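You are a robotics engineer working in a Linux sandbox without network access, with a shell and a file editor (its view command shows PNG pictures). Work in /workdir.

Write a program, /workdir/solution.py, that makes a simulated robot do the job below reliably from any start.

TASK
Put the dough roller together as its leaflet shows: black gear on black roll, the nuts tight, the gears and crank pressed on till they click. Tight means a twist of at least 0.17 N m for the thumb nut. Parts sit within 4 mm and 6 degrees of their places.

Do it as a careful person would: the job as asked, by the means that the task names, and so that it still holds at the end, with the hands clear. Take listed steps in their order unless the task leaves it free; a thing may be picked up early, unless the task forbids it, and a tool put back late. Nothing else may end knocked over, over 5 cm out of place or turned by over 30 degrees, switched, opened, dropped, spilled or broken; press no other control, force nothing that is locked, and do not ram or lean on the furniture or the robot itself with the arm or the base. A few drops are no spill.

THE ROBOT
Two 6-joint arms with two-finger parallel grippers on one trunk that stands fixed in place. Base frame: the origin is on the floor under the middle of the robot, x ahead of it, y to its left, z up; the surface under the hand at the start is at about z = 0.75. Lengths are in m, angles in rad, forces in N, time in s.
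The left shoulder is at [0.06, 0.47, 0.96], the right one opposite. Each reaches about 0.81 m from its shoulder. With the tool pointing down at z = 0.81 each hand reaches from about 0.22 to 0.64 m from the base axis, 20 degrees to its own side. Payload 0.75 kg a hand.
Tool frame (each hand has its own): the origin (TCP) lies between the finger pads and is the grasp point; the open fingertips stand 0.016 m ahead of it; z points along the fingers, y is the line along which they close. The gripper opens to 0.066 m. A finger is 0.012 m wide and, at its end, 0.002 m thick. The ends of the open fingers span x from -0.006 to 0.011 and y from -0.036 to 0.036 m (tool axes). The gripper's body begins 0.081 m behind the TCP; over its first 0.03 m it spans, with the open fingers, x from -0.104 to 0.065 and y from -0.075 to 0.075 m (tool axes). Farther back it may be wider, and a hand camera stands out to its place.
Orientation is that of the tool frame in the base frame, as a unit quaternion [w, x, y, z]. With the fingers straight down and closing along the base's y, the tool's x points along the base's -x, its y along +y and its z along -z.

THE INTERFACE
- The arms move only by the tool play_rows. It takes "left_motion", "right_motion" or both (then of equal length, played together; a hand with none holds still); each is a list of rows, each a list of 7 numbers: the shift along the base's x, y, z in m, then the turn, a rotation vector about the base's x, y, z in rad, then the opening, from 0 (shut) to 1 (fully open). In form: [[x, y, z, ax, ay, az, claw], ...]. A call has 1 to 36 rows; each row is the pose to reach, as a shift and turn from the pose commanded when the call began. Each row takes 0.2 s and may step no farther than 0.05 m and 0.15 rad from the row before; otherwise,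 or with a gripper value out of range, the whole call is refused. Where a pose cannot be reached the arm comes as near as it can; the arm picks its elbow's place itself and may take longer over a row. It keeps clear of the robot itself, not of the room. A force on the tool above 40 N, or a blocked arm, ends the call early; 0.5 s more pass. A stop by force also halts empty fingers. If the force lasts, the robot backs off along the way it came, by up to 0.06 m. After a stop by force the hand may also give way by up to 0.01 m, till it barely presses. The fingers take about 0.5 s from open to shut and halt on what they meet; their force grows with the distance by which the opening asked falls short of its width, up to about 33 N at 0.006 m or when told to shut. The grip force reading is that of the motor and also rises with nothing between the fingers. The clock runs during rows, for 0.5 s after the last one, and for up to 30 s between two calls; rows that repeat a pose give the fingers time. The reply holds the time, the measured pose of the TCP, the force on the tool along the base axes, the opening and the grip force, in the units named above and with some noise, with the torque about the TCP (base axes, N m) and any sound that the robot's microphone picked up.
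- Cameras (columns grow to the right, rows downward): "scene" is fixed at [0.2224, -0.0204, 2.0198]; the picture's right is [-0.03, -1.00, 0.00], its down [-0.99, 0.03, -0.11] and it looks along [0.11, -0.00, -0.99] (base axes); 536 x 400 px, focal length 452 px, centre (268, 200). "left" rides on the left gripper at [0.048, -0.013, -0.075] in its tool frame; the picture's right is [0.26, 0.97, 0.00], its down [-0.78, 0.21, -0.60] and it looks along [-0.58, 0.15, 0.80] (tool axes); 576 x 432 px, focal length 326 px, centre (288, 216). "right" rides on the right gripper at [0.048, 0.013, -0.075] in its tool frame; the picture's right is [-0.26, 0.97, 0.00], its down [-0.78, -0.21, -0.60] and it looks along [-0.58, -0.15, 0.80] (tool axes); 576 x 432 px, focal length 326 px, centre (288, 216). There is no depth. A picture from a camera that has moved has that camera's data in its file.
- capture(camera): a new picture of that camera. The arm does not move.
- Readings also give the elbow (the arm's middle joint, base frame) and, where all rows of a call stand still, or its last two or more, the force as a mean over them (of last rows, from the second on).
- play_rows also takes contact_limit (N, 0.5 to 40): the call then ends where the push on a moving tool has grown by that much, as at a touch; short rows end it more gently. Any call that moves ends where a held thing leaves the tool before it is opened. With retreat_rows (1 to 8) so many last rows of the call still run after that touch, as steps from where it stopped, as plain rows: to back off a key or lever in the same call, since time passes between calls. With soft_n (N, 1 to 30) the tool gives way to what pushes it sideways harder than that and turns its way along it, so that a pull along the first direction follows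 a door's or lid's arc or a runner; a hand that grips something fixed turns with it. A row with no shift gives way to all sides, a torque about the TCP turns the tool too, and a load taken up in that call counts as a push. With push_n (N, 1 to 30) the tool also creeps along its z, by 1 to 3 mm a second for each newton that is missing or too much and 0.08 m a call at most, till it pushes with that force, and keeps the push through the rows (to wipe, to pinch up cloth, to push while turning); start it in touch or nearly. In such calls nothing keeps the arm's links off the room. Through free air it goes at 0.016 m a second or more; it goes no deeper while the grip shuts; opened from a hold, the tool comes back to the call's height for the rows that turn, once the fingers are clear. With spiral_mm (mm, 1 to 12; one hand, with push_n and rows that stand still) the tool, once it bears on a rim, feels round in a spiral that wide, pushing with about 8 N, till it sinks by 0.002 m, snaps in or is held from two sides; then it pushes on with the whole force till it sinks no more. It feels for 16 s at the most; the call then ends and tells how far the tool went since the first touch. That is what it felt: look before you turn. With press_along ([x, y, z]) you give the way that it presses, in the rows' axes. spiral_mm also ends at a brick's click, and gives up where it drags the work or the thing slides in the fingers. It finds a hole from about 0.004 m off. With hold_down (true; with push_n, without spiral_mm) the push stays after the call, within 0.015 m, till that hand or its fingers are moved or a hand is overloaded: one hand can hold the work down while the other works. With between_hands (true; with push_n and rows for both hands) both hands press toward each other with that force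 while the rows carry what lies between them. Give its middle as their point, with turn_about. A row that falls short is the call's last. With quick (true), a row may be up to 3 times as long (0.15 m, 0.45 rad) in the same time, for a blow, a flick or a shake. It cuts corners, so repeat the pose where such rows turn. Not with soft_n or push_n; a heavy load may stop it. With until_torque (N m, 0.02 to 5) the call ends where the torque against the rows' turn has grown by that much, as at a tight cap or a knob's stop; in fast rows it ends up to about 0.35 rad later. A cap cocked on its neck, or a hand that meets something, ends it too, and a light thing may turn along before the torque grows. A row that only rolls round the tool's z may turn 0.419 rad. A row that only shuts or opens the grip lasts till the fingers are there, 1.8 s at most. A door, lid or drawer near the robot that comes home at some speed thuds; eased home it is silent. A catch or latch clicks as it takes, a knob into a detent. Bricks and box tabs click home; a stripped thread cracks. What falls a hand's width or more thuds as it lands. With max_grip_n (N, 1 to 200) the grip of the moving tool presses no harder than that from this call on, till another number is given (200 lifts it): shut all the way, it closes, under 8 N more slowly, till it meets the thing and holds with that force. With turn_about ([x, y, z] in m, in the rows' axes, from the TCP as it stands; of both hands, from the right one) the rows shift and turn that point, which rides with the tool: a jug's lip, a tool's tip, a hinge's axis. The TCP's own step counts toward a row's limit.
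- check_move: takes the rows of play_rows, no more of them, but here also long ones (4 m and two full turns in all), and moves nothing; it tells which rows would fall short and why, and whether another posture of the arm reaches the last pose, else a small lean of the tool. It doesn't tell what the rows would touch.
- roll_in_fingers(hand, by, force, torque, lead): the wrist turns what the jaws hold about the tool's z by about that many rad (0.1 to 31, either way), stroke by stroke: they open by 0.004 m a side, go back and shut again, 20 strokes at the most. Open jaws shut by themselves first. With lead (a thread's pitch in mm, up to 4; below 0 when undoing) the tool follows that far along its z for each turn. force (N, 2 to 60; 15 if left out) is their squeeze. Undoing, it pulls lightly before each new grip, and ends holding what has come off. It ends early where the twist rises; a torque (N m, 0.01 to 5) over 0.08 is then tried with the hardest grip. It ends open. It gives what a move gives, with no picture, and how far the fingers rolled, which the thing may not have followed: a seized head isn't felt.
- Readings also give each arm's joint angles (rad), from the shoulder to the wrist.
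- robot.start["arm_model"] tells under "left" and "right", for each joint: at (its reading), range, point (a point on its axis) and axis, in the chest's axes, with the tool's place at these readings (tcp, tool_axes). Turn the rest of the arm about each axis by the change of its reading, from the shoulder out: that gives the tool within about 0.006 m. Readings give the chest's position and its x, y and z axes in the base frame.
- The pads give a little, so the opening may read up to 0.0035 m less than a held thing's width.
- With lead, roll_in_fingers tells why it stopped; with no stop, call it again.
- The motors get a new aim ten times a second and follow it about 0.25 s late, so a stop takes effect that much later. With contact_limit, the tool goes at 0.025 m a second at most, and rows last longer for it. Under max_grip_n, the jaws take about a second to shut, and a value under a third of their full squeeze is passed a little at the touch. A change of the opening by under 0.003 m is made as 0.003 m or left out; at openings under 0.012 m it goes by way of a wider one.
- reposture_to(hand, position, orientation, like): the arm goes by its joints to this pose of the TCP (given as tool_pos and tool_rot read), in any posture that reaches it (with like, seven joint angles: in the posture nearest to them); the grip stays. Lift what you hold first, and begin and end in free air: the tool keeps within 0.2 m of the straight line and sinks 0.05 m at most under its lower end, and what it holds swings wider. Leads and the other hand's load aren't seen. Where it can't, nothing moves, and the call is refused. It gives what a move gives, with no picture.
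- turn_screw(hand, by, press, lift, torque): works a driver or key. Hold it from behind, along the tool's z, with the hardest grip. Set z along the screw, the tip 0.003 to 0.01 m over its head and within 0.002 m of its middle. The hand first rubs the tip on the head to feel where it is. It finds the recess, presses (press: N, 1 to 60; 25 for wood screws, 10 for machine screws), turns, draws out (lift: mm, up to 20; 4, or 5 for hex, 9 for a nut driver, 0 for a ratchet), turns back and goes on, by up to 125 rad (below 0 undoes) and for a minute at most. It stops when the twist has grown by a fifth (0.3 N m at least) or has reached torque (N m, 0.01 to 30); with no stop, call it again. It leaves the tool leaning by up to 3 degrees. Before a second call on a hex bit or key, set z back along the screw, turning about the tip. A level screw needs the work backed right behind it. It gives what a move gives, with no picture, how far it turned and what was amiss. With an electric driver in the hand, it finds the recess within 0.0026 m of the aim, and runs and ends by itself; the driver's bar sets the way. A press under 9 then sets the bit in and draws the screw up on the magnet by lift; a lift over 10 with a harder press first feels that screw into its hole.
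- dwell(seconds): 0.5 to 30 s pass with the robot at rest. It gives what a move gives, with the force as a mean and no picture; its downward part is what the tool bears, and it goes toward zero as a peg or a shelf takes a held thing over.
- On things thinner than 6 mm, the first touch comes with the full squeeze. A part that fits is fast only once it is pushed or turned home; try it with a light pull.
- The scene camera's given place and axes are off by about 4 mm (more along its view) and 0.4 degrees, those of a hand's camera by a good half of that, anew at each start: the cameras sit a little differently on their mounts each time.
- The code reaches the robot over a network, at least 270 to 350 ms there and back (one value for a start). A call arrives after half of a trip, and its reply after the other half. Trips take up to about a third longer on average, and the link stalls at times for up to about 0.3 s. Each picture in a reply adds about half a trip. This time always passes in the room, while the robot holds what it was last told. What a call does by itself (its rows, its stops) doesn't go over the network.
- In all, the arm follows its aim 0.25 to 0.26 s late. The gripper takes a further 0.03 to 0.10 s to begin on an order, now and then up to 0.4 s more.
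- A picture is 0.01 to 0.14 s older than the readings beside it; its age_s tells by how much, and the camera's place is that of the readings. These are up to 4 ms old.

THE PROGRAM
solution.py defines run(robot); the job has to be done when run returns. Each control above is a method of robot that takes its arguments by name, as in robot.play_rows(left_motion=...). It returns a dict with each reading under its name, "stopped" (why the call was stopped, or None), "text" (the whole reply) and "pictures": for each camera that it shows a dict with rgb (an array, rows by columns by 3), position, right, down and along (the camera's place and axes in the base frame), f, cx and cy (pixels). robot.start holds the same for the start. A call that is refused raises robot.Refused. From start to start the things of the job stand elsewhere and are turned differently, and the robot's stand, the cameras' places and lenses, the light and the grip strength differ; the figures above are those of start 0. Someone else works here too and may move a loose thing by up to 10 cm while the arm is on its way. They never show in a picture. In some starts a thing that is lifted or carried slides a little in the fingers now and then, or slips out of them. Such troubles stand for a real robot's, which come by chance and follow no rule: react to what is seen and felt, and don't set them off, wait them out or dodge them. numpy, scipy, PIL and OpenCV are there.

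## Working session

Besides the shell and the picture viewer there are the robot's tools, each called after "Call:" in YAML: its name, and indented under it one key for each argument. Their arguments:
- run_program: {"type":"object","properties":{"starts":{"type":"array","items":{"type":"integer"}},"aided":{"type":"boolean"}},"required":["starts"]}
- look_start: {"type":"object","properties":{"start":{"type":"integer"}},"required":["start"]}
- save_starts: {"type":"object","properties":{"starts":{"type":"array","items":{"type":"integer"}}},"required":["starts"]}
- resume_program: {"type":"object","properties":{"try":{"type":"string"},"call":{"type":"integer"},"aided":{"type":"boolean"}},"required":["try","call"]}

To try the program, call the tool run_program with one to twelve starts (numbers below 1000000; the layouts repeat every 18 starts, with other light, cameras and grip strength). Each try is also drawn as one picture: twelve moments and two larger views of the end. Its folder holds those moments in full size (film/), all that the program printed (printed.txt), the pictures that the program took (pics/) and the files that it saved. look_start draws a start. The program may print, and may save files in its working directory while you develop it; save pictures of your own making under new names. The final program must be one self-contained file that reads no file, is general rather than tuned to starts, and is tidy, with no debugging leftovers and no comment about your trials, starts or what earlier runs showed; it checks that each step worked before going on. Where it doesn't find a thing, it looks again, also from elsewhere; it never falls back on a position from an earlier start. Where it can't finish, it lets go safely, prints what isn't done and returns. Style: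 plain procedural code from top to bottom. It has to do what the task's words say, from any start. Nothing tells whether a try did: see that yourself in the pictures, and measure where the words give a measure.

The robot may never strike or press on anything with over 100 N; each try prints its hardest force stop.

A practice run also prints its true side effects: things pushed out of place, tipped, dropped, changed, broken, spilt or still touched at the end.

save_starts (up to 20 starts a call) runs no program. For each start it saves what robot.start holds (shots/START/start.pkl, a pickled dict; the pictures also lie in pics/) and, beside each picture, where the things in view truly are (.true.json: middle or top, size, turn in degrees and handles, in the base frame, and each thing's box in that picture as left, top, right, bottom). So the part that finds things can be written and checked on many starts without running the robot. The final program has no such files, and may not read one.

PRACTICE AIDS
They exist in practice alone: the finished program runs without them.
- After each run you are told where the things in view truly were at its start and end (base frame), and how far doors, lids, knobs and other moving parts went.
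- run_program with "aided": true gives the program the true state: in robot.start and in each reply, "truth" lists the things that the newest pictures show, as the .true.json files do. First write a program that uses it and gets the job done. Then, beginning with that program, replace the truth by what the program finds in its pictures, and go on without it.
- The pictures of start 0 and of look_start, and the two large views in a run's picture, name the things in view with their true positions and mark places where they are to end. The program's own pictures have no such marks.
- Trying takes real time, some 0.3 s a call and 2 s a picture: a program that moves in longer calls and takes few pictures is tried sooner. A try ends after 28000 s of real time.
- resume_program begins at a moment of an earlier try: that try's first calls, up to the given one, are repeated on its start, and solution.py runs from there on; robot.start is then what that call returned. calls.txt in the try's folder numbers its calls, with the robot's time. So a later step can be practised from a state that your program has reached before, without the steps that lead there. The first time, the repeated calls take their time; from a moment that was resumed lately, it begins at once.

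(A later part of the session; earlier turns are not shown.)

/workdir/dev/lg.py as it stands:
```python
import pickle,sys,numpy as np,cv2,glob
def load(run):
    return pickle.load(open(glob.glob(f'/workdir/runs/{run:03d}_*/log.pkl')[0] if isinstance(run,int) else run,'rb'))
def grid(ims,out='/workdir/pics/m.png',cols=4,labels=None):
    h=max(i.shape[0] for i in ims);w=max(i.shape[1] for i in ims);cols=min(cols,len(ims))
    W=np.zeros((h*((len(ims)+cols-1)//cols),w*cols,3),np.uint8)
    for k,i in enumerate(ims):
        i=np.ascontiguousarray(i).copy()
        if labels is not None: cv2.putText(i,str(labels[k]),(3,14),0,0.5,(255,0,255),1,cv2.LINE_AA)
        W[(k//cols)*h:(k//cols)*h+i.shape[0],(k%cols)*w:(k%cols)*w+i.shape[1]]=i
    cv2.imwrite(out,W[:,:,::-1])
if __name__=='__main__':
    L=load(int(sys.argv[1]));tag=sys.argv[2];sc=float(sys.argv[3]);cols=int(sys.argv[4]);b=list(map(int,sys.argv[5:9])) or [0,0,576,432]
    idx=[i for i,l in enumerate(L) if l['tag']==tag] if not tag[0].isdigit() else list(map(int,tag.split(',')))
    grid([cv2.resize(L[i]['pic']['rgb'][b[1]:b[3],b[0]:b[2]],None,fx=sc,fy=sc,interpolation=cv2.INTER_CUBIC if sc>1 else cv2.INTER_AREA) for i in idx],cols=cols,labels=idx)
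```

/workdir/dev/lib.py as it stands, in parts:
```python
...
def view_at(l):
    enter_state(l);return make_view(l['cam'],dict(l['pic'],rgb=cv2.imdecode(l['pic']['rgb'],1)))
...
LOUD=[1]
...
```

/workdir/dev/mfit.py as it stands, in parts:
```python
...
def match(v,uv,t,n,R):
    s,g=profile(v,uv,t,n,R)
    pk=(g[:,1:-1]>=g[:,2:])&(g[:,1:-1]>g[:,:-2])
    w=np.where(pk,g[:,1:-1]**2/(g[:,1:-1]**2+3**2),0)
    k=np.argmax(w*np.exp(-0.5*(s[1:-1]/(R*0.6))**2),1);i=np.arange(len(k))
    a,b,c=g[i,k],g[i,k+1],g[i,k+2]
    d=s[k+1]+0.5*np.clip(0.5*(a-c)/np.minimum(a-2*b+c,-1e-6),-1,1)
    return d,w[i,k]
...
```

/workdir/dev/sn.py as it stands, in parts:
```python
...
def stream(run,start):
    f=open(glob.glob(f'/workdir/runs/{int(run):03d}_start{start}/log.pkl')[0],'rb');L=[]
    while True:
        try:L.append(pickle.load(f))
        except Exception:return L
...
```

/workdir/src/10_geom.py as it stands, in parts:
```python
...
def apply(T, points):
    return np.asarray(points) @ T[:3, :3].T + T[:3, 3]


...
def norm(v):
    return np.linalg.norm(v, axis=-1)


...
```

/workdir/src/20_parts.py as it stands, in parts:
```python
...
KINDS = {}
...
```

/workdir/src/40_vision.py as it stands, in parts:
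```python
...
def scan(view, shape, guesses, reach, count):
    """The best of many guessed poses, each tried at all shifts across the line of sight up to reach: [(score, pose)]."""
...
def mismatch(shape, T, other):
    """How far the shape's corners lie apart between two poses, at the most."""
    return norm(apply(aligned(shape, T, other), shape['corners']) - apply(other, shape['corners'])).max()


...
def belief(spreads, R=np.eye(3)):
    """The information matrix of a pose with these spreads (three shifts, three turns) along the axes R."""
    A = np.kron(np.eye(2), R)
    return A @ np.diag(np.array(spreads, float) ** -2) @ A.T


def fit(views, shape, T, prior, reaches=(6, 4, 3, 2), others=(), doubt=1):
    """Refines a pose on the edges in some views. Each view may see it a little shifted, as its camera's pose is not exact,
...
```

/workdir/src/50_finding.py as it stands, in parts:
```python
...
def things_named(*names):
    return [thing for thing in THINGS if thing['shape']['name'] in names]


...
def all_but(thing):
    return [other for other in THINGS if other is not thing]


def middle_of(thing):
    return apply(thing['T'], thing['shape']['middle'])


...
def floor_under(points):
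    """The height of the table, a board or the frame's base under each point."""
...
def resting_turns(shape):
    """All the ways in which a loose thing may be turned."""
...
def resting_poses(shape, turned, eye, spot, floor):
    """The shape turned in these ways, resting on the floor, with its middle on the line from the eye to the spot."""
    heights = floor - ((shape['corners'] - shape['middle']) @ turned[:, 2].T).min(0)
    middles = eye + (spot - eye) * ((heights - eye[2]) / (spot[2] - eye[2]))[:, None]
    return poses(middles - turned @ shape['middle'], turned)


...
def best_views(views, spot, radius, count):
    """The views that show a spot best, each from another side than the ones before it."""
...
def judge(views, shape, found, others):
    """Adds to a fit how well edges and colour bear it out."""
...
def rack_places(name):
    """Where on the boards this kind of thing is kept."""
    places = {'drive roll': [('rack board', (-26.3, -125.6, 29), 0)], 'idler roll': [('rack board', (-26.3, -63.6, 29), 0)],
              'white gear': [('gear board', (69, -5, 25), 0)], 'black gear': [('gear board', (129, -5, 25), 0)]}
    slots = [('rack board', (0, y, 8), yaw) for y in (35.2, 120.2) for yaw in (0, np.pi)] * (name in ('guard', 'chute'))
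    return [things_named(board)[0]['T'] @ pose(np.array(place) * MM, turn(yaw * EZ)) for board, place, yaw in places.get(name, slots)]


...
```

View /workdir/pics/m.png

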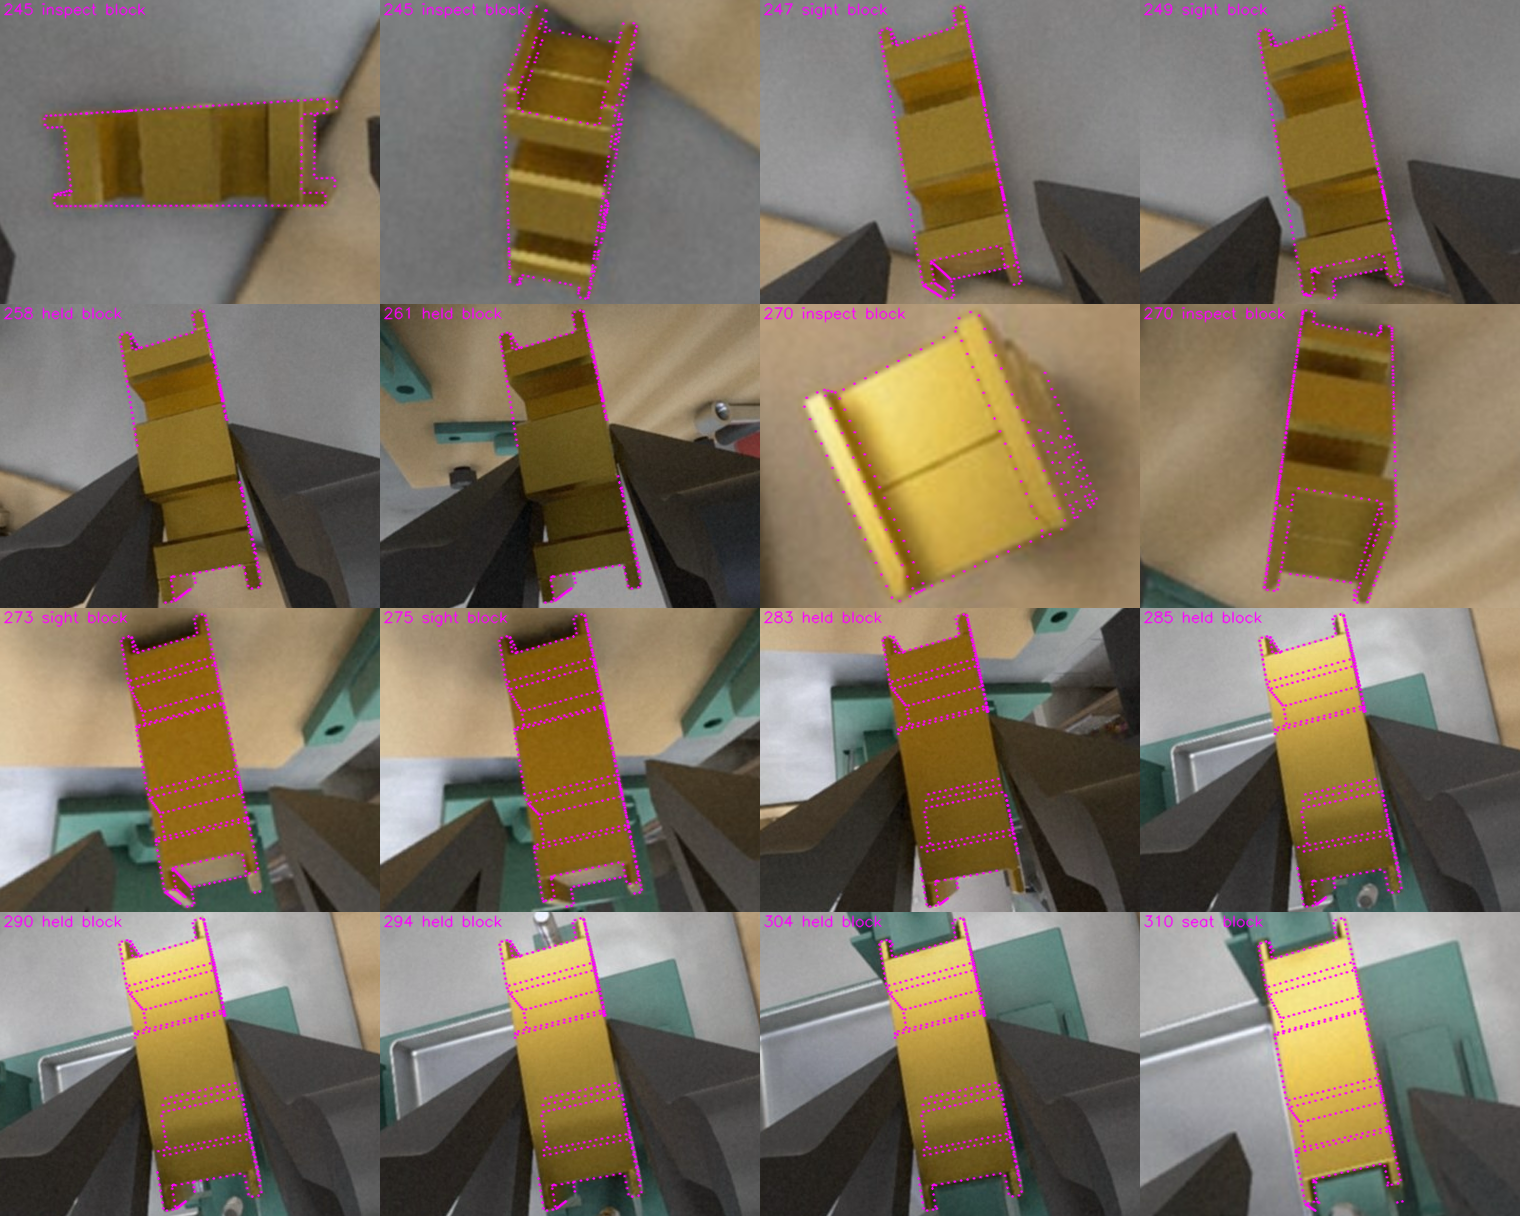

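```bash
cd /workdir; sed -n 60,185p src/65_survey.py; cat dev/lib.py | head -70; cat dev/w12.py; cat dev/hooks.py
```

```text
    cells = MAP[::8, ::8].reshape(-1, 3).astype(float)
    return cells[on_table(cells, 0) & (cells[:, 0] < TABLE['near'] + 0.53) & (cells[:, 1] < TABLE['right'] + 1.13)]


def survey():
    """Finds the frame and what stands round it, calibrates both arms on them and returns pictures of the whole table."""
    for arm in ARMS.values():
        reposture(arm, resting_aim(arm, arm['q']) - (0, 0.15, 0, 0, 0, 0))
        reposture(arm, resting_aim(arm, parking_posture(arm)))
    scene = look('scene')
    TABLE.update(right=-0.75)
    frame = find_landmark(scene, 'frame', clues([scene], KINDS['frame'], 1, (), 0.07)[0], 0.06, 36)
    for name, offset, reach in (('rack board', (0, 0.29, 0), 0.11), ('gear board', (0, -0.35, 0), 0.11), ('leaflet', (0.29, -0.04, 0), 0.12)):
        find_landmark(scene, name, frame['T'][:3, 3] + offset, reach, 26)
    TABLE.update(right=-0.56)
    views = [scene]
    sightings = sightings_of(frame, views, fit(views, frame['shape'], frame['T'], belief(LYING_FLAT), (3, 2), doubt=3))
    for arm in ARMS.values():
        qs = viewpoints(arm, middle_of(frame), (0.27, 0.36), (42, 90), 0.028, 2000, 0.96)
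        chosen = [qs[joint_distance(qs, arm['q']).argmin()]]
        while len(chosen) < 6:
            chosen.append(qs[np.min([joint_distance(qs, q) for q in chosen], 0).argmax()])
        seen = visit(arm, chosen)
        find_mount(arm, seen)
        arm['sample view'] = dict(seen[0], image=None, joints=dict(seen[0]['joints']))
        sightings += [sighting for view in seen for sighting in sight_frame(frame, view)]
        views += seen
    calibrate(sightings, views)
    find_table(views)
    cells = table_cells()
    wanted = np.prod([1 - 0.5 * sharpness_over(view, cells) for view in views], 0)
    for arm, count in ((ARMS['right'], 7), (ARMS['left'], 4)):
        views += sweep(arm, cells, wanted, count)
    for reaches in ((8, 6, 4, 3, 2), (3, 2)):
        sightings = []
        for thing in things_named('frame', 'rack board', 'gear board'):
            sightings += sightings_of(thing, views, fit(views, thing['shape'], thing['T'], belief(LYING_FLAT), reaches, all_but(thing), 3))
        calibrate(sightings, views)
    find_table(views)
    SIGHTINGS.extend(sightings)
    return views


def look_round(centre=None, radius=0.0):
    """New pictures of the whole table, or of what lies within a radius of a spot."""
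    cells = table_cells()
    cells = cells if centre is None else cells[norm(cells - centre) < radius]
    wanted, views = np.ones(len(cells)), []
    for arm in ARMS.values() if centre is None else [nearer_arm(centre)]:
        arm['claw'] = 1.0
        views += sweep(arm, cells, wanted, 6 if centre is None else 4) if len(cells) else []
    return views


PARTS = {'cover': 1, 'guard': 1, 'block': 2, 'bar': 2, 'idler roll': 1, 'drive roll': 1, 'black gear': 1, 'white gear': 1, 'crank': 1,
         'nut': 4, 'tray': 1, 'chute': 1}


def take_stock(views, least):
    """Adds the parts that the views show to the known things. Returns the names of those still missing."""
    for name, count in PARTS.items():
        missing = count - len(things_named(name))
        for found in find(views, name, missing) if missing else ():
            note('stock', name, round(found['quality'], 2), truth_error(KINDS[name], found['T']))  #dev
            if found['quality'] > least:
                THINGS.append(dict(shape=KINDS[name], T=settled(KINDS[name], found['T']), state='loose', views=[]))
    return [name for name, count in PARTS.items() if len(things_named(name)) < count]


def nearer_arm(spot):
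    return min(ARMS.values(), key=lambda arm: norm(spot - arm['shoulder']))


def close_views(arm, points, count, others, taken=()):
    """Pictures of some points from near by, each from another side than the pictures already taken."""
    spot = points.mean(0)
    radius = norm(points - spot).max()
    park(other_arm(arm))
    arm['claw'] = 1.0
    for farther in (0, 0.06, 0.12):
        qs = viewpoints(arm, spot, (0.11 + 0.8 * radius + farther, 0.16 + 1.6 * radius + farther), (32, 82), 0.016, 1600)
        if len(qs) > 12:
            break
    qs = qs[np.argsort(joint_distance(qs, arm['q']))[:50]]
    cameras = tool_pose(arm, qs) @ arm['mount']
    rays = cameras[:, :3, 3] - spot
    merits = np.array([unblocked(dict(arm['sample view'], T=T), points, others).mean() ** 2 for T in cameras]) / norm(rays)
    merits *= (0.5 + unit(rays)[:, 2]) / (1 + 0.15 * joint_distance(qs, arm['q']))
    sides, chosen = [unit(view['T'][:3, 3] - spot) for view in taken], []
    while len(chosen) < min(count, len(qs)):
        k = np.argmax(merits * np.prod([np.minimum(norm(unit(rays) - side) / 0.7, 1) for side in sides], 0))
        chosen.append(qs[k])
        sides.append(unit(rays[k]))
    return visit(arm, chosen)


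def marks_of(thing):
    return apply(thing['T'], thing['shape']['edge'][evenly(np.arange(len(thing['shape']['edge'])), 24)])


def inspect(thing):
    """Looks closely at a loose part to learn how it lies. If it is no longer there, it is searched for."""
    shape, others = thing['shape'], all_but(thing)
    for attempt in range(4):
        arm, views = nearer_arm(middle_of(thing)), []
        for count in (2, 1):
            views += close_views(arm, marks_of(thing), count, others, views)
            found = examine(views, shape, middle_of(thing), 0.008 + 0.3 * shape['radius'], others, [thing['T']])
            note('inspect', shape['name'], round(found['quality'], 2), found['quality'] and truth_error(shape, found['T']))  #dev
            found['quality'] and snap('inspect', found['views'], shape, found['seen'])  #dev
            if not 0.25 < found['quality'] < 0.6:
                break
        if found['quality'] > 0.45 - 0.03 * attempt:
            thing.update(T=settled(shape, found['T']), views=found['views'])
            return
        search(thing, look_round(middle_of(thing), 0.14) if attempt == 0 else look_round())
    raise Setback(f"the {shape['name']} is not to be found")


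def search(thing, views):
    """Looks for a part that is no longer where it was."""
    for found in find(views, thing['shape']['name'], 1, all_but(thing)):
        note('search', thing['shape']['name'], round(found['quality'], 2), truth_error(thing['shape'], found['T']))  #dev
        if found['quality'] > 0.3:
            thing['T'] = settled(thing['shape'], found['T'])
            thing.pop('way', None)
import sys,glob,time,pickle; sys.path.insert(0,'/workdir/dev')
for f in sorted(glob.glob('/workdir/src/*.py')): exec(compile(open(f).read(),f,'exec'))
from lg import load,grid
np.set_printoptions(precision=2,suppress=True,linewidth=170)
def show(view,items,sc=1,size=None,centre=None,others=(),cols=((255,0,255),(0,255,0),(0,200,255))):
    im=np.clip((view['image']/15.)**2-8,0,255);im=(255*(im/255)**0.8).astype(np.uint8)
    im[view['free']==0]=im[view['free']==0]*[1,0.8,0.8]
    if size is None: o=np.zeros(2);size=im.shape[1::-1]
    else:
        if centre is None: centre=project(view,apply(items[0][1],items[0][0]['middle']))[0]
        o=np.array(centre)-np.array(size)/2
    im=cv2.warpAffine(im,np.array([[sc,0,-o[0]*sc],[0,sc,-o[1]*sc]]),(int(size[0]*sc),int(size[1]*sc)),flags=cv2.INTER_CUBIC)
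    for it in items:
        sh,T=it[:2];idx=edges_in_view(view,sh,T,[t for t in others if t['T'] is not T])[0]
        if len(idx)==0: continue
        for p in (project(view,apply(T,sh['edge'][idx]))[0]-o)*sc: cv2.circle(im,tuple(int(x) for x in np.round(p*16)),int(8+3*min(sc,2)),cols[it[2] if len(it)>2 else 0],-1,cv2.LINE_AA,4)
    return im
def views11(n):
    L=load(f'/workdir/runs/011_start{n}/log.pkl');CASTS.clear();THINGS.clear();set_up_arms(L[0]['start']);return L
def view_of(l):
    take_readings(l['read']);return make_view(l['cam'],l['pic'])
def calibrated(n):
    L=views11(n);c,s,T=pickle.load(open(f'/workdir/dev/cal{n}.pkl','rb'));SCENE_CALIBRATION[:]=s
    for h in c: ARMS[h]['calibration'],ARMS[h]['mount']=c[h]
    V=[view_of(l) for l in L[1:]]
    for v,l in zip(V,L[1:]): v['tag']=l['tag'];v['l']=l
    return V,T
def rect(V,T,lo,hi,z,sc=2,step=20):
    # best-view mosaic on plane z of frame T (mm); picture right=+x, up=+y
    a=np.arange(lo[0],hi[0],1/sc);b=np.arange(hi[1],lo[1],-1/sc)
    P=apply(T,np.insert(np.stack(np.meshgrid(a,b),-1),2,z,axis=2)*MM);best=np.zeros(P.shape[:2]);out=np.zeros(P.shape,np.uint8)
    for v in V:
        uv,d=project(v,P);r=v['T'][:3,3]-P;w=in_sight(v,P)*v['f']/norm(r)*unit(r)[...,2]**4
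        im=pixels(v['image'],uv);out[w>best]=im[w>best];best=np.maximum(best,w)
    out=(255*(np.clip((out/15.)**2-8,0,255)/255)**0.8).astype(np.uint8)
    for x in np.arange(np.ceil(lo[0]/step)*step,hi[0],step):
        for y in np.arange(np.ceil(lo[1]/step)*step,hi[1],step): cv2.circle(out,(int((x-lo[0])*sc),int((hi[1]-y)*sc)),1,(255,0,255),-1)
        if x%(2*step)==0: cv2.putText(out,f'{x:.0f}',(int((x-lo[0])*sc)-10,out.shape[0]-3),0,0.35,(0,0,255),1,cv2.LINE_AA)
    for y in np.arange(np.ceil(lo[1]/step)*step,hi[1],step):
        if y%(2*step)==0: cv2.putText(out,f'{y:.0f}',(1,int((hi[1]-y)*sc)+4),0,0.35,(0,0,255),1,cv2.LINE_AA)
    return out
def flat(x,y,yaw=-90,z=0.75): return pose((x,y,z),turn(EZ*np.radians(yaw)))
from sn import stream
def enter_state(l):
    s=l['state'];SCENE_CALIBRATION[:]=s['scene'];TABLE.update(s['table']);CASTS.clear();CASTS.update(s['casts']);THINGS.clear()
    for t in s['things']: THINGS.append(dict(t,shape=KINDS[t['name']],views=[]))
    for h,a in s['arms'].items():
        ARMS[h]=dict(a);ARMS[h]['held']=next((t for t,k in zip(THINGS,s['held'][h]) if k),None)
    for step,k in zip(STEPS,s.get('steps',[])): step['thing']=None if k is None else THINGS[k]
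    for step,k in zip(STEPS,s.get('done',[])): step['done']=k
def view_at(l):
    enter_state(l);return make_view(l['cam'],dict(l['pic'],rgb=cv2.imdecode(l['pic']['rgb'],1)))
def note(*a): print(*a) if LOUD[0] else None
LOUD=[1]
def snap(*a): pass
def truth_error(*a): return ''
exec(open('dev/lib.py').read());LOUD[0]=0
def at(run,s,c): 
    L=[l for l in stream(run,s) if 'state' in l and l.get('call',1e9)<=c];p=[l for l in L if 'pic' in l]
    S={}
    for h in ('left','right'):
        l=[l for l in p if l['cam']==h][2];v=view_at(l);S[h]=dict(v,image=None)
    enter_state(L[-1] if c<1e8 else stream(run,s)[-1])
    for h in S: ARMS[h]['sample view']=S[h]
def why(arm,thing):
    points=marks_of(thing);spot=points.mean(0);radius=norm(points-spot).max()
    a=viewpoints(arm,spot,(0.11+0.8*radius,0.16+1.6*radius),(32,82),-1,1600)
    c=clearance(arm,a,OPEN,obstacles()[::4]) if len(a) else np.zeros(0)
    ok=a[c>0.016]
    print(thing['shape']['name'],arm['hand'],spot,'reachable',len(a),'clear',len(ok),'routes',[route(arm,q,OPEN) is not None for q in ok[:3]],'own clearance',clearance(arm,arm['q'],OPEN,obstacles())*1000)
if __name__=='__main__':
  for s,name in ((0,'nut'),(8,'nut'),(6,'crank')):
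    at(19,s,1e9);t=min([t for t in things_named(name) if t['state']=='loose'],key=lambda t:norm(middle_of(t)-(0.28,0,0.76)))
    print(s,[a['q'] for a in ARMS.values()])
    for arm in ARMS.values(): why(arm,t)
  for s,c in ((4,199),(4,780),(5,454),(6,201),(6,879)):
    at(19,s,c);arm=[a for a in ARMS.values() if a['held']][0];why(other_arm(arm),arm['held'])


# ======== dev hooks
import pickle, time, traceback, sys
np.set_printoptions(precision=2, suppress=True, linewidth=170)
LOGF = open('log.pkl', 'wb'); TR = open('trace.txt', 'w', buffering=1); NOW = dict(clock=0, calls=0, pics=0, read=None, truth=None)
def note(*a): print(f"[{NOW['calls']} {NOW['clock']:.0f}s cpu{time.process_time():.0f} p{NOW['pics']}]", *a, file=TR)
def keep(**d): pickle.dump(d, LOGF); LOGF.flush()
def state():
    return dict(arms={h: {k: v for k, v in a.items() if k not in ('held', 'sample view')} for h, a in ARMS.items()}, scene=SCENE_CALIBRATION.copy(), table=dict(TABLE), casts=dict(CASTS),
                things=[dict({k: v for k, v in t.items() if k not in ('shape', 'views', 'taken from')}, name=t['shape']['name']) for t in THINGS], held={h: [t is a['held'] for t in THINGS] for h, a in ARMS.items()},
                steps=[next((k for k, t in enumerate(THINGS) if t is step['thing']), None) for step in STEPS], done=[step['done'] for step in STEPS])
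class Spy:
    def __init__(s, r): s.r = r; s.Refused = r.Refused; s.start = r.start; NOW['read'] = r.start
    def __getattr__(s, name):
        def f(**kw):
            NOW['calls'] += 1
            try: r = getattr(s.r, name)(**kw)
            except s.Refused as e: NOW['calls'] -= 1; note('REFUSED', name, e, kw.get('like'), ARMS[kw['hand']]['q'] if 'hand' in kw else ''); raise
            if r.get('truth'): NOW['truth'] = r['truth']
            if name == 'capture':
                p = dict(r['pictures'][kw['camera']]); p['rgb'] = cv2.imencode('.png', p['rgb'])[1]
                keep(cam=kw['camera'], pic=p, read={k: v for k, v in NOW['read'].items() if k not in ('pictures', 'arm_model', 'truth')}, truth=r.get('truth'), state=state(), call=NOW['calls'], where=[f.name for f in traceback.extract_stack()[-7:-1]])
                NOW['pics'] += 1
            else:
                NOW['read'] = r; NOW['clock'] = r['clock']
                extra = [l for l in r['text'].split('\n') if not l.startswith(('left_', 'right_', 'clock', 'chest', 'left joints allow', 'right joints allow', 'stops so far')) and l.strip()]
                if r['stopped'] or extra or name not in ('play_rows', 'reposture_to'): note(name, r['stopped'], ' | '.join(extra)[:400])
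                NOW['extra'] = extra
            return r
        return f
def begin(robot):
    LINK['robot'] = r = Spy(robot)
    if 'BLOB' in globals():
        import base64, zlib
        s = pickle.loads(zlib.decompress(base64.b64decode(BLOB))); NOW['calls'] = s['call']; s = s['state']
        start = r.dwell(seconds=0.5); set_up_arms(dict(start, pictures={h: r.capture(camera=h)['pictures'][h] for h in ('left', 'right')}))
        SCENE_CALIBRATION[:] = s['scene']; TABLE.update(s['table']); CASTS.update(s['casts'])
        for t in s['things']: THINGS.append(dict(t, shape=KINDS[t['name']], views=[]))
        for h, a in ARMS.items():
            a.update(s['arms'][h]); a['aim'] = None
            a['held'] = next((t for t, k in zip(THINGS, s['held'][h]) if k), None)
        take_readings(start)
        for h, a in ARMS.items():
            w = a['width']; a['width'] = OPEN; a['sample view'] = dict(look(h), image=None); a['width'] = w
        for step, k in zip(STEPS, s.get('steps', [])): step['thing'] = None if k is None else THINGS[k]
        for step, k in zip(STEPS, s.get('done', [])): step['done'] = k
    else: set_up_arms(robot.start)
def run(robot):
    begin(robot)
    try: experiment(robot)
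    except BaseException: note(traceback.format_exc()); print('EXC', traceback.format_exc().split('\n')[-2][:150])
    keep(cam='state', state=state())
NAMES={'frame':'roller frame','tray':'flour catcher','guard':'finger guard','chute':'feed chute','block':'bearing block','bar':'clamp bar','cover':'gear cover','nut':'thumb nut','white gear':'white roll gear','black gear':'black roll gear','drive roll':'drive roll','idler roll':'idler roll','crank':'crank'}
TRUTH = {}; SNAPS = []
def truth_of(name, c):
    tt = [t for t in (NOW['truth'] or []) if NAMES[name] in t['name']]
    return min(tt, key=lambda t: norm(c - t['centre'])) if tt else None
def truth_error(shape, T):
    c = apply(T, shape['middle']); t = truth_of(shape['name'], c)
    return f"at {np.round(c * 1000)} up {T[2, :3]}" + (f" err {np.round((c - t['centre']) * 1000)} tilt {t.get('tilt')}" if t else '')
def truth_seat(step):
    f = truth_of('frame', np.zeros(3)); c = apply(frame_pose() @ step['T'], KINDS[step['name']]['middle']); t = truth_of(step['name'], c)
    if not (f and t): return None
    F = pose(np.array(f['centre']) * (1, 1, 0) + 0.75 * EZ, frame_pose()[:3, :3])
    return np.round((apply(inv(F), t['centre']) - apply(step['T'], KINDS[step['name']]['middle'])) * 1000, 1), t.get('tilt'), t.get('turn')
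def snap(tag, views, shape, seen, others=()):
    for view, T in zip(views, seen):
        im = (255 * (np.clip((view['image'] / 15.) ** 2 - 8, 0, 255) / 255) ** 0.8).astype(np.uint8)
        idx = edges_in_view(view, shape, T, others)[0]
        keep(cam='snap', tag=tag + ' ' + shape['name'], call=NOW['calls'], jpg=cv2.imencode('.jpg', im, [cv2.IMWRITE_JPEG_QUALITY, 88])[1], uv=project(view, apply(T, shape['edge'][idx]))[0].astype(np.float32))
def pic(tag, hand):
    v = look(hand); im = (255 * (np.clip((v['image'] / 15.) ** 2 - 8, 0, 255) / 255) ** 0.8).astype(np.uint8)
    keep(cam='snap', tag=tag, call=NOW['calls'], jpg=cv2.imencode('.jpg', im, [cv2.IMWRITE_JPEG_QUALITY, 88])[1], uv=np.zeros((0, 2))); return v
def in_frame(arm): return apply(inv(frame_pose()), tool_of(arm)[:3, 3]) * 1000
def felt(arm): r = NOW['read']; h = arm['hand']; return f"F {r[h + '_contact_force']} T {r[h + '_torque']} w {r[h + '_gripper_width']} g {r[h + '_grasp_force']}"
def truths(name): return [(np.round(np.array(t['centre']) * 1000, 1), {k: v for k, v in t.items() if k not in ('centre', 'name', 'size', 'box', 'boxes', 'top')}) for t in NOW['truth'] or [] if NAMES[name] in t['name']]
FORCE_SECOND = []
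def where(arm, T, way):
    P = tool_of(arm) @ arm['held']['in hand']; d = difference(inv(frame_pose()) @ P, inv(frame_pose()) @ T) * 1000
    return '(%.1f %.1f %.1f)' % tuple(d[:3])
```

```bash
cd /workdir; cat > dev/z1.py <<'E'
# offline re-run of inspections: lists the distinct hypotheses with quality and counts
exec(open('dev/lib.py').read());LOUD[0]=0
import re
NAMES={'frame':'roller frame','tray':'flour catcher','guard':'finger guard','chute':'feed chute','block':'bearing block','bar':'clamp bar','cover':'gear cover','nut':'thumb nut','white gear':'white roll gear','black gear':'black roll gear','drive roll':'drive roll','idler roll':'idler roll','crank':'crank'}
def inspections(run,s):
    L=[l for l in stream(run,s)];pics=[l for l in L if 'pic' in l]
    for line in open(f'runs/{run:03d}_start{s}/trace.txt'):
        m=re.match(r'\[(\d+) .*?\] inspect (.*?) (\d\.\d+) at \[(.*?)\] up \[(.*?)\]',line)
        if m:
            c=int(m.group(1));ps=[l for l in pics if l['call']<=c][-3:]
            ps=[l for l in ps if 'inspect' in l['where'] and l['call']>c-9]
            yield c,m.group(2),float(m.group(3)),np.array(m.group(4).split(),float)/1000,ps
def hypotheses(views, shape, spot, reach, others, guesses=()):
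    views = best_views(views, spot, shape['radius'], 4)
    if 'turned' not in shape: shape['turned'] = resting_turns(shape)
    floor = floor_under(spot[None])[0]
    guesses = list(guesses) + [T for T in rack_places(shape['name']) if norm((apply(T, shape['middle']) - spot)[:2]) < 0.05]
    for view, count in zip(views, (4, 3)):
        eye = view['T'][:3, 3]
        for _, T in scan(view, shape, resting_poses(shape, shape['turned'], eye, spot, floor), reach, count):
            guesses.append(resting_poses(shape, T[None, :3, :3], eye, apply(T, shape['middle']), floor)[0])
    out=[]
    for T in guesses:
        f=judge(views, shape, fit(views, shape, T, belief([0.01] * 3 + [0.25] * 3), (9,6,4,3), others, 1.5), others)
        f=judge(views, shape, fit(views, shape, f['T'], belief([0.01] * 3 + [0.25] * 3), (5,4,3,2), others, 1.5), others)
        out.append(f)
    out.sort(key=lambda f:-f['quality']);res=[]
    for f in out:
        if all(mismatch(shape,f['T'],g['T'])>0.004 for g in res):res.append(f)
    return views,res
if __name__=='__main__':
  for s in sys.argv[2:]:
    for c,name,q,at,ps in inspections(int(sys.argv[1]),int(s)):
        if not ps: continue
        views=[view_at(l) for l in ps];shape=KINDS[name];thing=min(things_named(name),key=lambda t:norm(middle_of(t)-at))
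        views,H=hypotheses(views,shape,middle_of(thing),0.008+0.3*shape['radius'],all_but(thing),[thing['T']])
        tt=[t for l in ps for t in (l['truth'] or []) if NAMES[name] in t['name']];t=min(tt,key=lambda t:norm(at-t['centre'])) if tt else {}
        if len(H)>1 and H[1]['quality']>H[0]['quality']-0.15:
            print(s,c,name,'tilt',t.get('tilt'),' | '.join(f"{f['quality']:.2f} n{f['counts'].sum()} t{np.degrees(np.arccos(f['T'][2,2])):.0f} d{mismatch(shape,f['T'],H[0]['T'])*1000:.0f}" for f in H[:3]),flush=True)
E
(timeout 550 python3 dev/z1.py 25 30 31 25 27 20 18 > /tmp/z1a.txt 2>&1 &) ; timeout 550 python3 dev/z1.py 25 19 22 24 28 32 35 > /tmp/z1b.txt 2>&1; sleep 5; cat /tmp/z1a.txt /tmp/z1b.txt
```

```text
30 202 block tilt 0 0.67 n782 t0 d0 | 0.56 n472 t180 d35 | 0.36 n625 t94 d27
30 245 block tilt 7 0.71 n495 t173 d0 | 0.68 n764 t7 d75 | 0.64 n417 t176 d11
30 315 idler roll tilt 90 0.78 n437 t9 d0 | 0.67 n377 t4 d218 | 0.63 n423 t7 d14
30 450 idler roll tilt 90 0.88 n419 t23 d0 | 0.86 n340 t1 d219 | 0.64 n420 t5 d8
30 846 idler roll tilt 90 0.70 n443 t4 d0 | 0.63 n417 t4 d218
30 1118 idler roll tilt 90 0.10 n290 t17 d0 | 0.09 n309 t14 d22 | 0.07 n363 t10 d349
30 1132 idler roll tilt 90 0.65 n514 t9 d0 | 0.62 n529 t58 d218 | 0.59 n513 t32 d217
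30 1136 idler roll tilt 90 0.66 n669 t14 d0 | 0.57 n631 t2 d218 | 0.51 n645 t2 d217
30 1142 idler roll tilt 90 0.69 n610 t38 d0 | 0.62 n581 t38 d218 | 0.52 n553 t20 d216
30 1148 idler roll tilt 90 0.70 n638 t41 d0 | 0.62 n619 t41 d218 | 0.41 n655 t14 d45
31 70 block tilt 0 0.68 n865 t0 d0 | 0.60 n508 t180 d35 | 0.32 n586 t175 d83
31 233 block tilt 0 0.74 n745 t0 d0 | 0.59 n460 t179 d35 | 0.38 n614 t79 d25
31 334 block tilt 0 0.72 n850 t0 d0 | 0.58 n534 t180 d35 | 0.45 n619 t95 d28
31 345 block tilt 0 0.64 n851 t0 d0 | 0.56 n484 t176 d36 | 0.48 n356 t164 d78
31 356 block tilt 0 0.69 n713 t0 d0 | 0.62 n459 t180 d75 | 0.44 n763 t6 d5
31 360 block tilt 0 0.77 n1020 t0 d0 | 0.67 n611 t180 d75
31 368 block tilt 0 0.75 n1231 t0 d0 | 0.64 n857 t180 d35
31 372 block tilt 0 0.72 n1242 t0 d0 | 0.61 n846 t180 d75 | 0.25 n877 t154 d77
31 376 block tilt 0 0.75 n1267 t0 d0 | 0.61 n872 t180 d75
31 381 block tilt 0 0.68 n1277 t0 d0 | 0.55 n798 t179 d35 | 0.48 n508 t162 d47
25 109 tray tilt 0 0.70 n935 t1 d0 | 0.61 n879 t1 d7
25 168 block tilt 0 0.75 n853 t0 d0 | 0.69 n464 t179 d75
25 224 block tilt 0 0.64 n959 t0 d0 | 0.55 n597 t180 d35 | 0.32 n428 t159 d49
25 308 idler roll tilt 90 0.74 n450 t19 d0 | 0.68 n402 t6 d219 | 0.61 n452 t4 d8
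25 357 drive roll tilt 90 0.63 n483 t58 d0 | 0.57 n421 t36 d10 | 0.44 n473 t20 d7
25 440 bar tilt 7 0.68 n695 t6 d0 | 0.66 n563 t175 d34 | 0.56 n568 t179 d111
25 1295 chute tilt 34 0.52 n428 t36 d0 | 0.44 n541 t19 d128 | 0.39 n622 t3 d56
25 1297 chute tilt 34 0.55 n611 t16 d0 | 0.55 n659 t34 d28 | 0.51 n613 t7 d11
25 1303 chute tilt 34 0.58 n424 t33 d0 | 0.54 n384 t35 d21 | 0.51 n406 t20 d17
25 1305 chute tilt 34 0.56 n599 t20 d0 | 0.50 n594 t34 d22 | 0.48 n560 t20 d17
25 1313 chute tilt 34 0.80 n625 t34 d0 | 0.67 n530 t21 d131 | 0.65 n616 t32 d4
27 124 tray tilt 0 0.69 n889 t1 d0 | 0.60 n884 t5 d9 | 0.42 n921 t12 d20
27 147 tray tilt 0 0.62 n854 t1 d0 | 0.58 n858 t2 d10 | 0.54 n876 t1 d12
27 210 block tilt 0 0.68 n896 t0 d0 | 0.59 n545 t180 d75
27 251 block tilt 0 0.79 n808 t0 d0 | 0.68 n514 t180 d75 | 0.48 n903 t1 d5
27 298 idler roll tilt 90 0.70 n443 t21 d0 | 0.62 n431 t4 d11 | 0.58 n428 t3 d220
27 336 drive roll tilt 90 0.63 n496 t45 d0 | 0.54 n481 t6 d5 | 0.46 n494 t9 d12
27 1107 crank tilt None 0.67 n593 t90 d0 | 0.53 n549 t76 d11
27 1186 guard tilt 64 0.18 n342 t82 d0 | 0.18 n420 t58 d135 | 0.14 n307 t81 d22
27 1220 guard tilt 64 0.83 n439 t64 d0 | 0.68 n440 t65 d5 | 0.52 n408 t70 d128
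27 1231 guard tilt 64 0.42 n408 t63 d0 | 0.37 n442 t60 d125 | 0.34 n405 t60 d10
27 1233 guard tilt 64 0.50 n571 t68 d0 | 0.42 n647 t98 d76 | 0.33 n647 t96 d81
27 1283 guard tilt 90 0.56 n486 t89 d0 | 0.45 n474 t164 d134 | 0.42 n450 t92 d14
27 1295 guard tilt 90 0.70 n595 t89 d0 | 0.58 n384 t61 d112 | 0.48 n553 t88 d12
27 1308 guard tilt 90 0.74 n511 t89 d0 | 0.59 n371 t66 d113 | 0.54 n514 t78 d10
20 178 tray tilt 0 0.72 n941 t2 d0 | 0.64 n940 t2 d4 | 0.52 n950 t5 d13
20 250 block tilt 0 0.75 n822 t1 d0 | 0.67 n488 t179 d75 | 0.53 n437 t166 d38
20 293 block tilt 0 0.80 n771 t0 d0 | 0.72 n441 t180 d35 | 0.48 n525 t155 d84
20 342 idler roll tilt 90 0.79 n457 t16 d0 | 0.67 n424 t6 d219 | 0.37 n351 t16 d29
20 387 drive roll tilt 90 0.71 n434 t2 d0 | 0.67 n418 t10 d5 | 0.64 n352 t25 d13
20 425 bar tilt 0 0.69 n700 t2 d0 | 0.60 n729 t2 d7 | 0.48 n536 t155 d29
20 1081 white gear tilt 180 0.30 n279 t8 d0 | 0.24 n294 t31 d5 | 0.21 n282 t15 d5
20 1106 white gear tilt 180 0.19 n420 t6 d0 | 0.17 n392 t19 d10 | 0.17 n399 t16 d28
20 1216 cover tilt 7 0.35 n476 t6 d0 | 0.32 n465 t99 d130 | 0.32 n607 t8 d35
20 1219 cover tilt 7 0.27 n858 t12 d0 | 0.25 n1033 t8 d117 | 0.25 n773 t99 d112
20 1232 cover tilt 7 0.77 n687 t8 d0 | 0.64 n670 t7 d4 | 0.44 n631 t3 d11
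20 1320 crank tilt None 0.59 n556 t91 d0 | 0.48 n552 t97 d5 | 0.42 n541 t98 d14
20 1482 chute tilt 0 0.37 n716 t164 d0 | 0.34 n765 t6 d116 | 0.34 n757 t8 d117
20 1484 chute tilt 0 0.27 n1125 t5 d0 | 0.25 n1140 t9 d7 | 0.24 n854 t24 d54
20 1496 chute tilt 0 0.36 n758 t16 d0 | 0.33 n799 t28 d64 | 0.31 n1030 t5 d65
20 1498 chute tilt 0 0.26 n1213 t5 d0 | 0.26 n935 t16 d63 | 0.24 n863 t51 d168
20 1554 chute tilt 51 0.52 n698 t52 d0 | 0.44 n835 t69 d27 | 0.31 n743 t166 d147
20 1556 chute tilt 51 0.47 n952 t52 d0 | 0.37 n1017 t69 d26 | 0.30 n1112 t166 d146
18 63 block tilt 0 0.74 n978 t0 d0 | 0.63 n628 t180 d35 | 0.41 n546 t167 d78
18 106 tray tilt 0 0.62 n855 t1 d0 | 0.51 n746 t9 d19 | 0.50 n674 t5 d10
18 247 tray tilt 0 0.71 n821 t1 d0 | 0.60 n825 t2 d6 | 0.45 n730 t14 d22
18 271 tray tilt 0 0.63 n951 t3 d0 | 0.57 n948 t0 d4 | 0.52 n789 t12 d19
18 333 block tilt 0 0.71 n788 t0 d0 | 0.61 n498 t180 d35 | 0.37 n879 t12 d18
18 417 idler roll tilt 90 0.66 n420 t2 d0 | 0.56 n412 t62 d5 | 0.30 n412 t1 d10
18 492 bar tilt 0 0.74 n675 t2 d0 | 0.59 n528 t167 d30 | 0.37 n576 t155 d30
18 707 nut tilt 0 0.14 n337 t64 d0 | 0.13 n342 t65 d5 | 0.09 n353 t86 d13
18 1296 crank tilt None 0.60 n896 t91 d0 | 0.49 n891 t88 d6 | 0.36 n789 t73 d33
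18 1354 guard tilt 64 0.25 n250 t62 d0 | 0.16 n423 t8 d117 | 0.13 n423 t27 d104
18 1367 guard tilt 64 0.81 n512 t65 d0 | 0.67 n512 t70 d7
19 132 tray tilt 6 0.66 n745 t5 d0 | 0.55 n853 t11 d15 | 0.51 n711 t2 d7
19 157 tray tilt 0 0.65 n728 t1 d0 | 0.62 n718 t1 d7 | 0.52 n718 t3 d7
19 281 block tilt 0 0.41 n624 t70 d0 | 0.40 n569 t89 d6 | 0.30 n788 t39 d48
19 283 block tilt 0 0.37 n895 t70 d0 | 0.36 n834 t97 d11 | 0.32 n1226 t36 d32
19 296 block tilt 0 0.65 n932 t0 d0 | 0.61 n551 t179 d75 | 0.31 n594 t158 d82
19 308 block tilt 0 0.27 n818 t4 d0 | 0.19 n675 t155 d85 | 0.17 n587 t142 d69
19 310 block tilt 0 0.26 n1152 t9 d0 | 0.20 n995 t153 d86 | 0.16 n894 t163 d79
19 323 block tilt 0 0.61 n1143 t1 d0 | 0.57 n655 t179 d35 | 0.38 n530 t166 d40
19 335 block tilt 0 0.61 n849 t0 d0 | 0.49 n572 t180 d35 | 0.19 n845 t16 d20
19 360 block tilt 0 0.69 n765 t0 d0 | 0.63 n498 t180 d75 | 0.46 n533 t168 d37
19 384 block tilt 0 0.67 n822 t1 d0 | 0.61 n481 t180 d35 | 0.34 n630 t164 d76
19 438 idler roll tilt 90 0.69 n433 t5 d0 | 0.63 n425 t5 d7 | 0.58 n444 t25 d219
19 480 drive roll tilt 90 0.60 n454 t19 d0 | 0.51 n423 t37 d10 | 0.47 n452 t9 d4
19 482 drive roll tilt 90 0.61 n677 t3 d0 | 0.53 n703 t44 d7 | 0.50 n647 t18 d8
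19 564 bar tilt 10 0.63 n703 t9 d0 | 0.55 n763 t4 d5 | 0.48 n581 t177 d31
19 820 nut tilt 0 0.49 n270 t4 d0 | 0.43 n216 t3 d6 | 0.29 n254 t3 d5
19 822 nut tilt 0 0.54 n385 t2 d0 | 0.45 n334 t2 d5 | 0.40 n328 t15 d6
19 1303 crank tilt None 0.32 n532 t95 d0 | 0.31 n546 t84 d69 | 0.31 n563 t61 d81
19 1305 crank tilt None 0.32 n838 t63 d0 | 0.30 n860 t62 d69 | 0.30 n845 t78 d17
19 1338 crank tilt None 0.59 n561 t90 d0 | 0.45 n542 t78 d12 | 0.40 n582 t100 d9
19 1340 crank tilt None 0.55 n862 t90 d0 | 0.47 n874 t87 d5 | 0.44 n860 t80 d12
19 1424 chute tilt 61 0.62 n821 t59 d0 | 0.47 n802 t59 d4 | 0.30 n753 t58 d19
22 70 guard tilt 64 0.81 n440 t65 d0 | 0.70 n437 t68 d4 | 0.53 n440 t64 d5
22 128 tray tilt 0 0.69 n906 t1 d0 | 0.56 n903 t3 d6 | 0.47 n815 t3 d9
22 232 block tilt 0 0.71 n772 t0 d0 | 0.68 n432 t180 d75 | 0.42 n481 t166 d78
22 301 idler roll tilt 90 0.70 n438 t12 d0 | 0.60 n432 t7 d6 | 0.60 n431 t24 d12
22 343 drive roll tilt 90 0.62 n506 t6 d0 | 0.49 n480 t27 d14 | 0.43 n487 t6 d12
22 432 bar tilt 0 0.69 n633 t1 d0 | 0.55 n570 t169 d28 | 0.55 n576 t171 d28
22 1351 crank tilt None 0.66 n605 t91 d0 | 0.53 n588 t78 d14 | 0.35 n579 t93 d9
22 1450 chute tilt 65 0.64 n715 t65 d0 | 0.50 n693 t64 d7 | 0.47 n696 t70 d7
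24 72 block tilt 0 0.31 n815 t0 d0 | 0.28 n481 t179 d77 | 0.11 n669 t78 d71
24 74 block tilt 0 0.20 n1282 t0 d0 | 0.10 n1063 t85 d72 | 0.10 n1158 t87 d72
24 86 block tilt 0 0.68 n1138 t0 d0 | 0.65 n679 t179 d75
24 151 tray tilt 0 0.75 n797 t1 d0 | 0.62 n751 t4 d11
24 272 block tilt 0 0.78 n880 t0 d0 | 0.64 n564 t180 d75
24 308 idler roll tilt 90 0.70 n450 t15 d0 | 0.61 n464 t7 d218 | 0.41 n457 t10 d211
24 445 bar tilt 0 0.73 n553 t2 d0 | 0.70 n453 t171 d32 | 0.69 n457 t171 d30
28 94 tray tilt 0 0.69 n745 t1 d0 | 0.55 n726 t5 d10
28 156 tray tilt 4 0.61 n795 t3 d0 | 0.55 n899 t4 d6 | 0.36 n784 t12 d21
28 354 block tilt 0 0.69 n904 t0 d0 | 0.56 n596 t180 d36 | 0.48 n674 t84 d24
28 367 block tilt 0 0.70 n829 t0 d0 | 0.62 n498 t180 d75 | 0.42 n485 t174 d75
28 390 block tilt 0 0.76 n951 t0 d0 | 0.62 n585 t179 d35 | 0.55 n945 t2 d5
28 443 idler roll tilt 90 0.72 n417 t4 d0 | 0.60 n430 t2 d219
28 486 drive roll tilt 90 0.65 n488 t40 d0 | 0.52 n475 t51 d6 | 0.40 n476 t34 d5
28 521 bar tilt 0 0.72 n684 t1 d0 | 0.69 n511 t175 d34 | 0.48 n552 t166 d113
28 575 bar tilt 0 0.06 n531 t164 d0 | 0.06 n567 t163 d77 | 0.06 n538 t157 d100
28 944 nut tilt 90 0.52 n407 t89 d0 | 0.43 n238 t22 d20 | 0.43 n241 t21 d23
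28 1260 crank tilt None 0.70 n579 t92 d0 | 0.59 n562 t79 d12 | 0.53 n556 t69 d22
32 139 tray tilt 0 0.71 n791 t2 d0 | 0.60 n772 t8 d15
32 264 block tilt 0 0.66 n895 t1 d0 | 0.59 n564 t180 d75 | 0.27 n640 t159 d41
32 313 idler roll tilt 90 0.74 n456 t13 d0 | 0.64 n414 t8 d219
32 361 drive roll tilt 90 0.79 n483 t35 d0 | 0.68 n489 t4 d6 | 0.53 n500 t16 d13
32 406 bar tilt 0 0.68 n714 t2 d0 | 0.63 n552 t178 d111 | 0.42 n547 t163 d34
32 447 bar tilt 0 0.72 n506 t179 d0 | 0.67 n701 t1 d35 | 0.57 n481 t169 d14
32 1118 crank tilt 90 0.59 n632 t89 d0 | 0.51 n578 t92 d7
35 92 block tilt 0 0.75 n805 t0 d0 | 0.70 n509 t180 d35 | 0.45 n493 t172 d79
35 288 tray tilt 4 0.69 n734 t2 d0 | 0.61 n819 t4 d6 | 0.46 n731 t7 d19
35 293 chute tilt 59 0.18 n402 t37 d0 | 0.16 n478 t7 d125 | 0.16 n675 t34 d105
35 333 tray tilt 4 0.64 n922 t3 d0 | 0.59 n876 t4 d7 | 0.51 n859 t9 d23
35 356 tray tilt 0 0.70 n763 t0 d0 | 0.70 n764 t2 d5 | 0.66 n760 t2 d5
35 383 tray tilt 0 0.70 n901 t1 d0 | 0.56 n862 t2 d16 | 0.49 n901 t3 d15
35 457 block tilt 0 0.75 n875 t0 d0 | 0.65 n482 t180 d75
35 555 idler roll tilt 90 0.70 n432 t14 d0 | 0.56 n429 t5 d218 | 0.47 n449 t9 d4
35 600 drive roll tilt 90 0.62 n507 t50 d0 | 0.58 n493 t53 d5 | 0.50 n519 t12 d12
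35 641 bar tilt 0 0.72 n677 t2 d0 | 0.59 n664 t4 d5 | 0.43 n702 t19 d6
35 1616 guard tilt 64 0.21 n368 t21 d0 | 0.19 n326 t21 d7 | 0.18 n388 t8 d33
35 1644 guard tilt 64 0.20 n335 t6 d0 | 0.19 n203 t14 d156 | 0.18 n326 t7 d23
```

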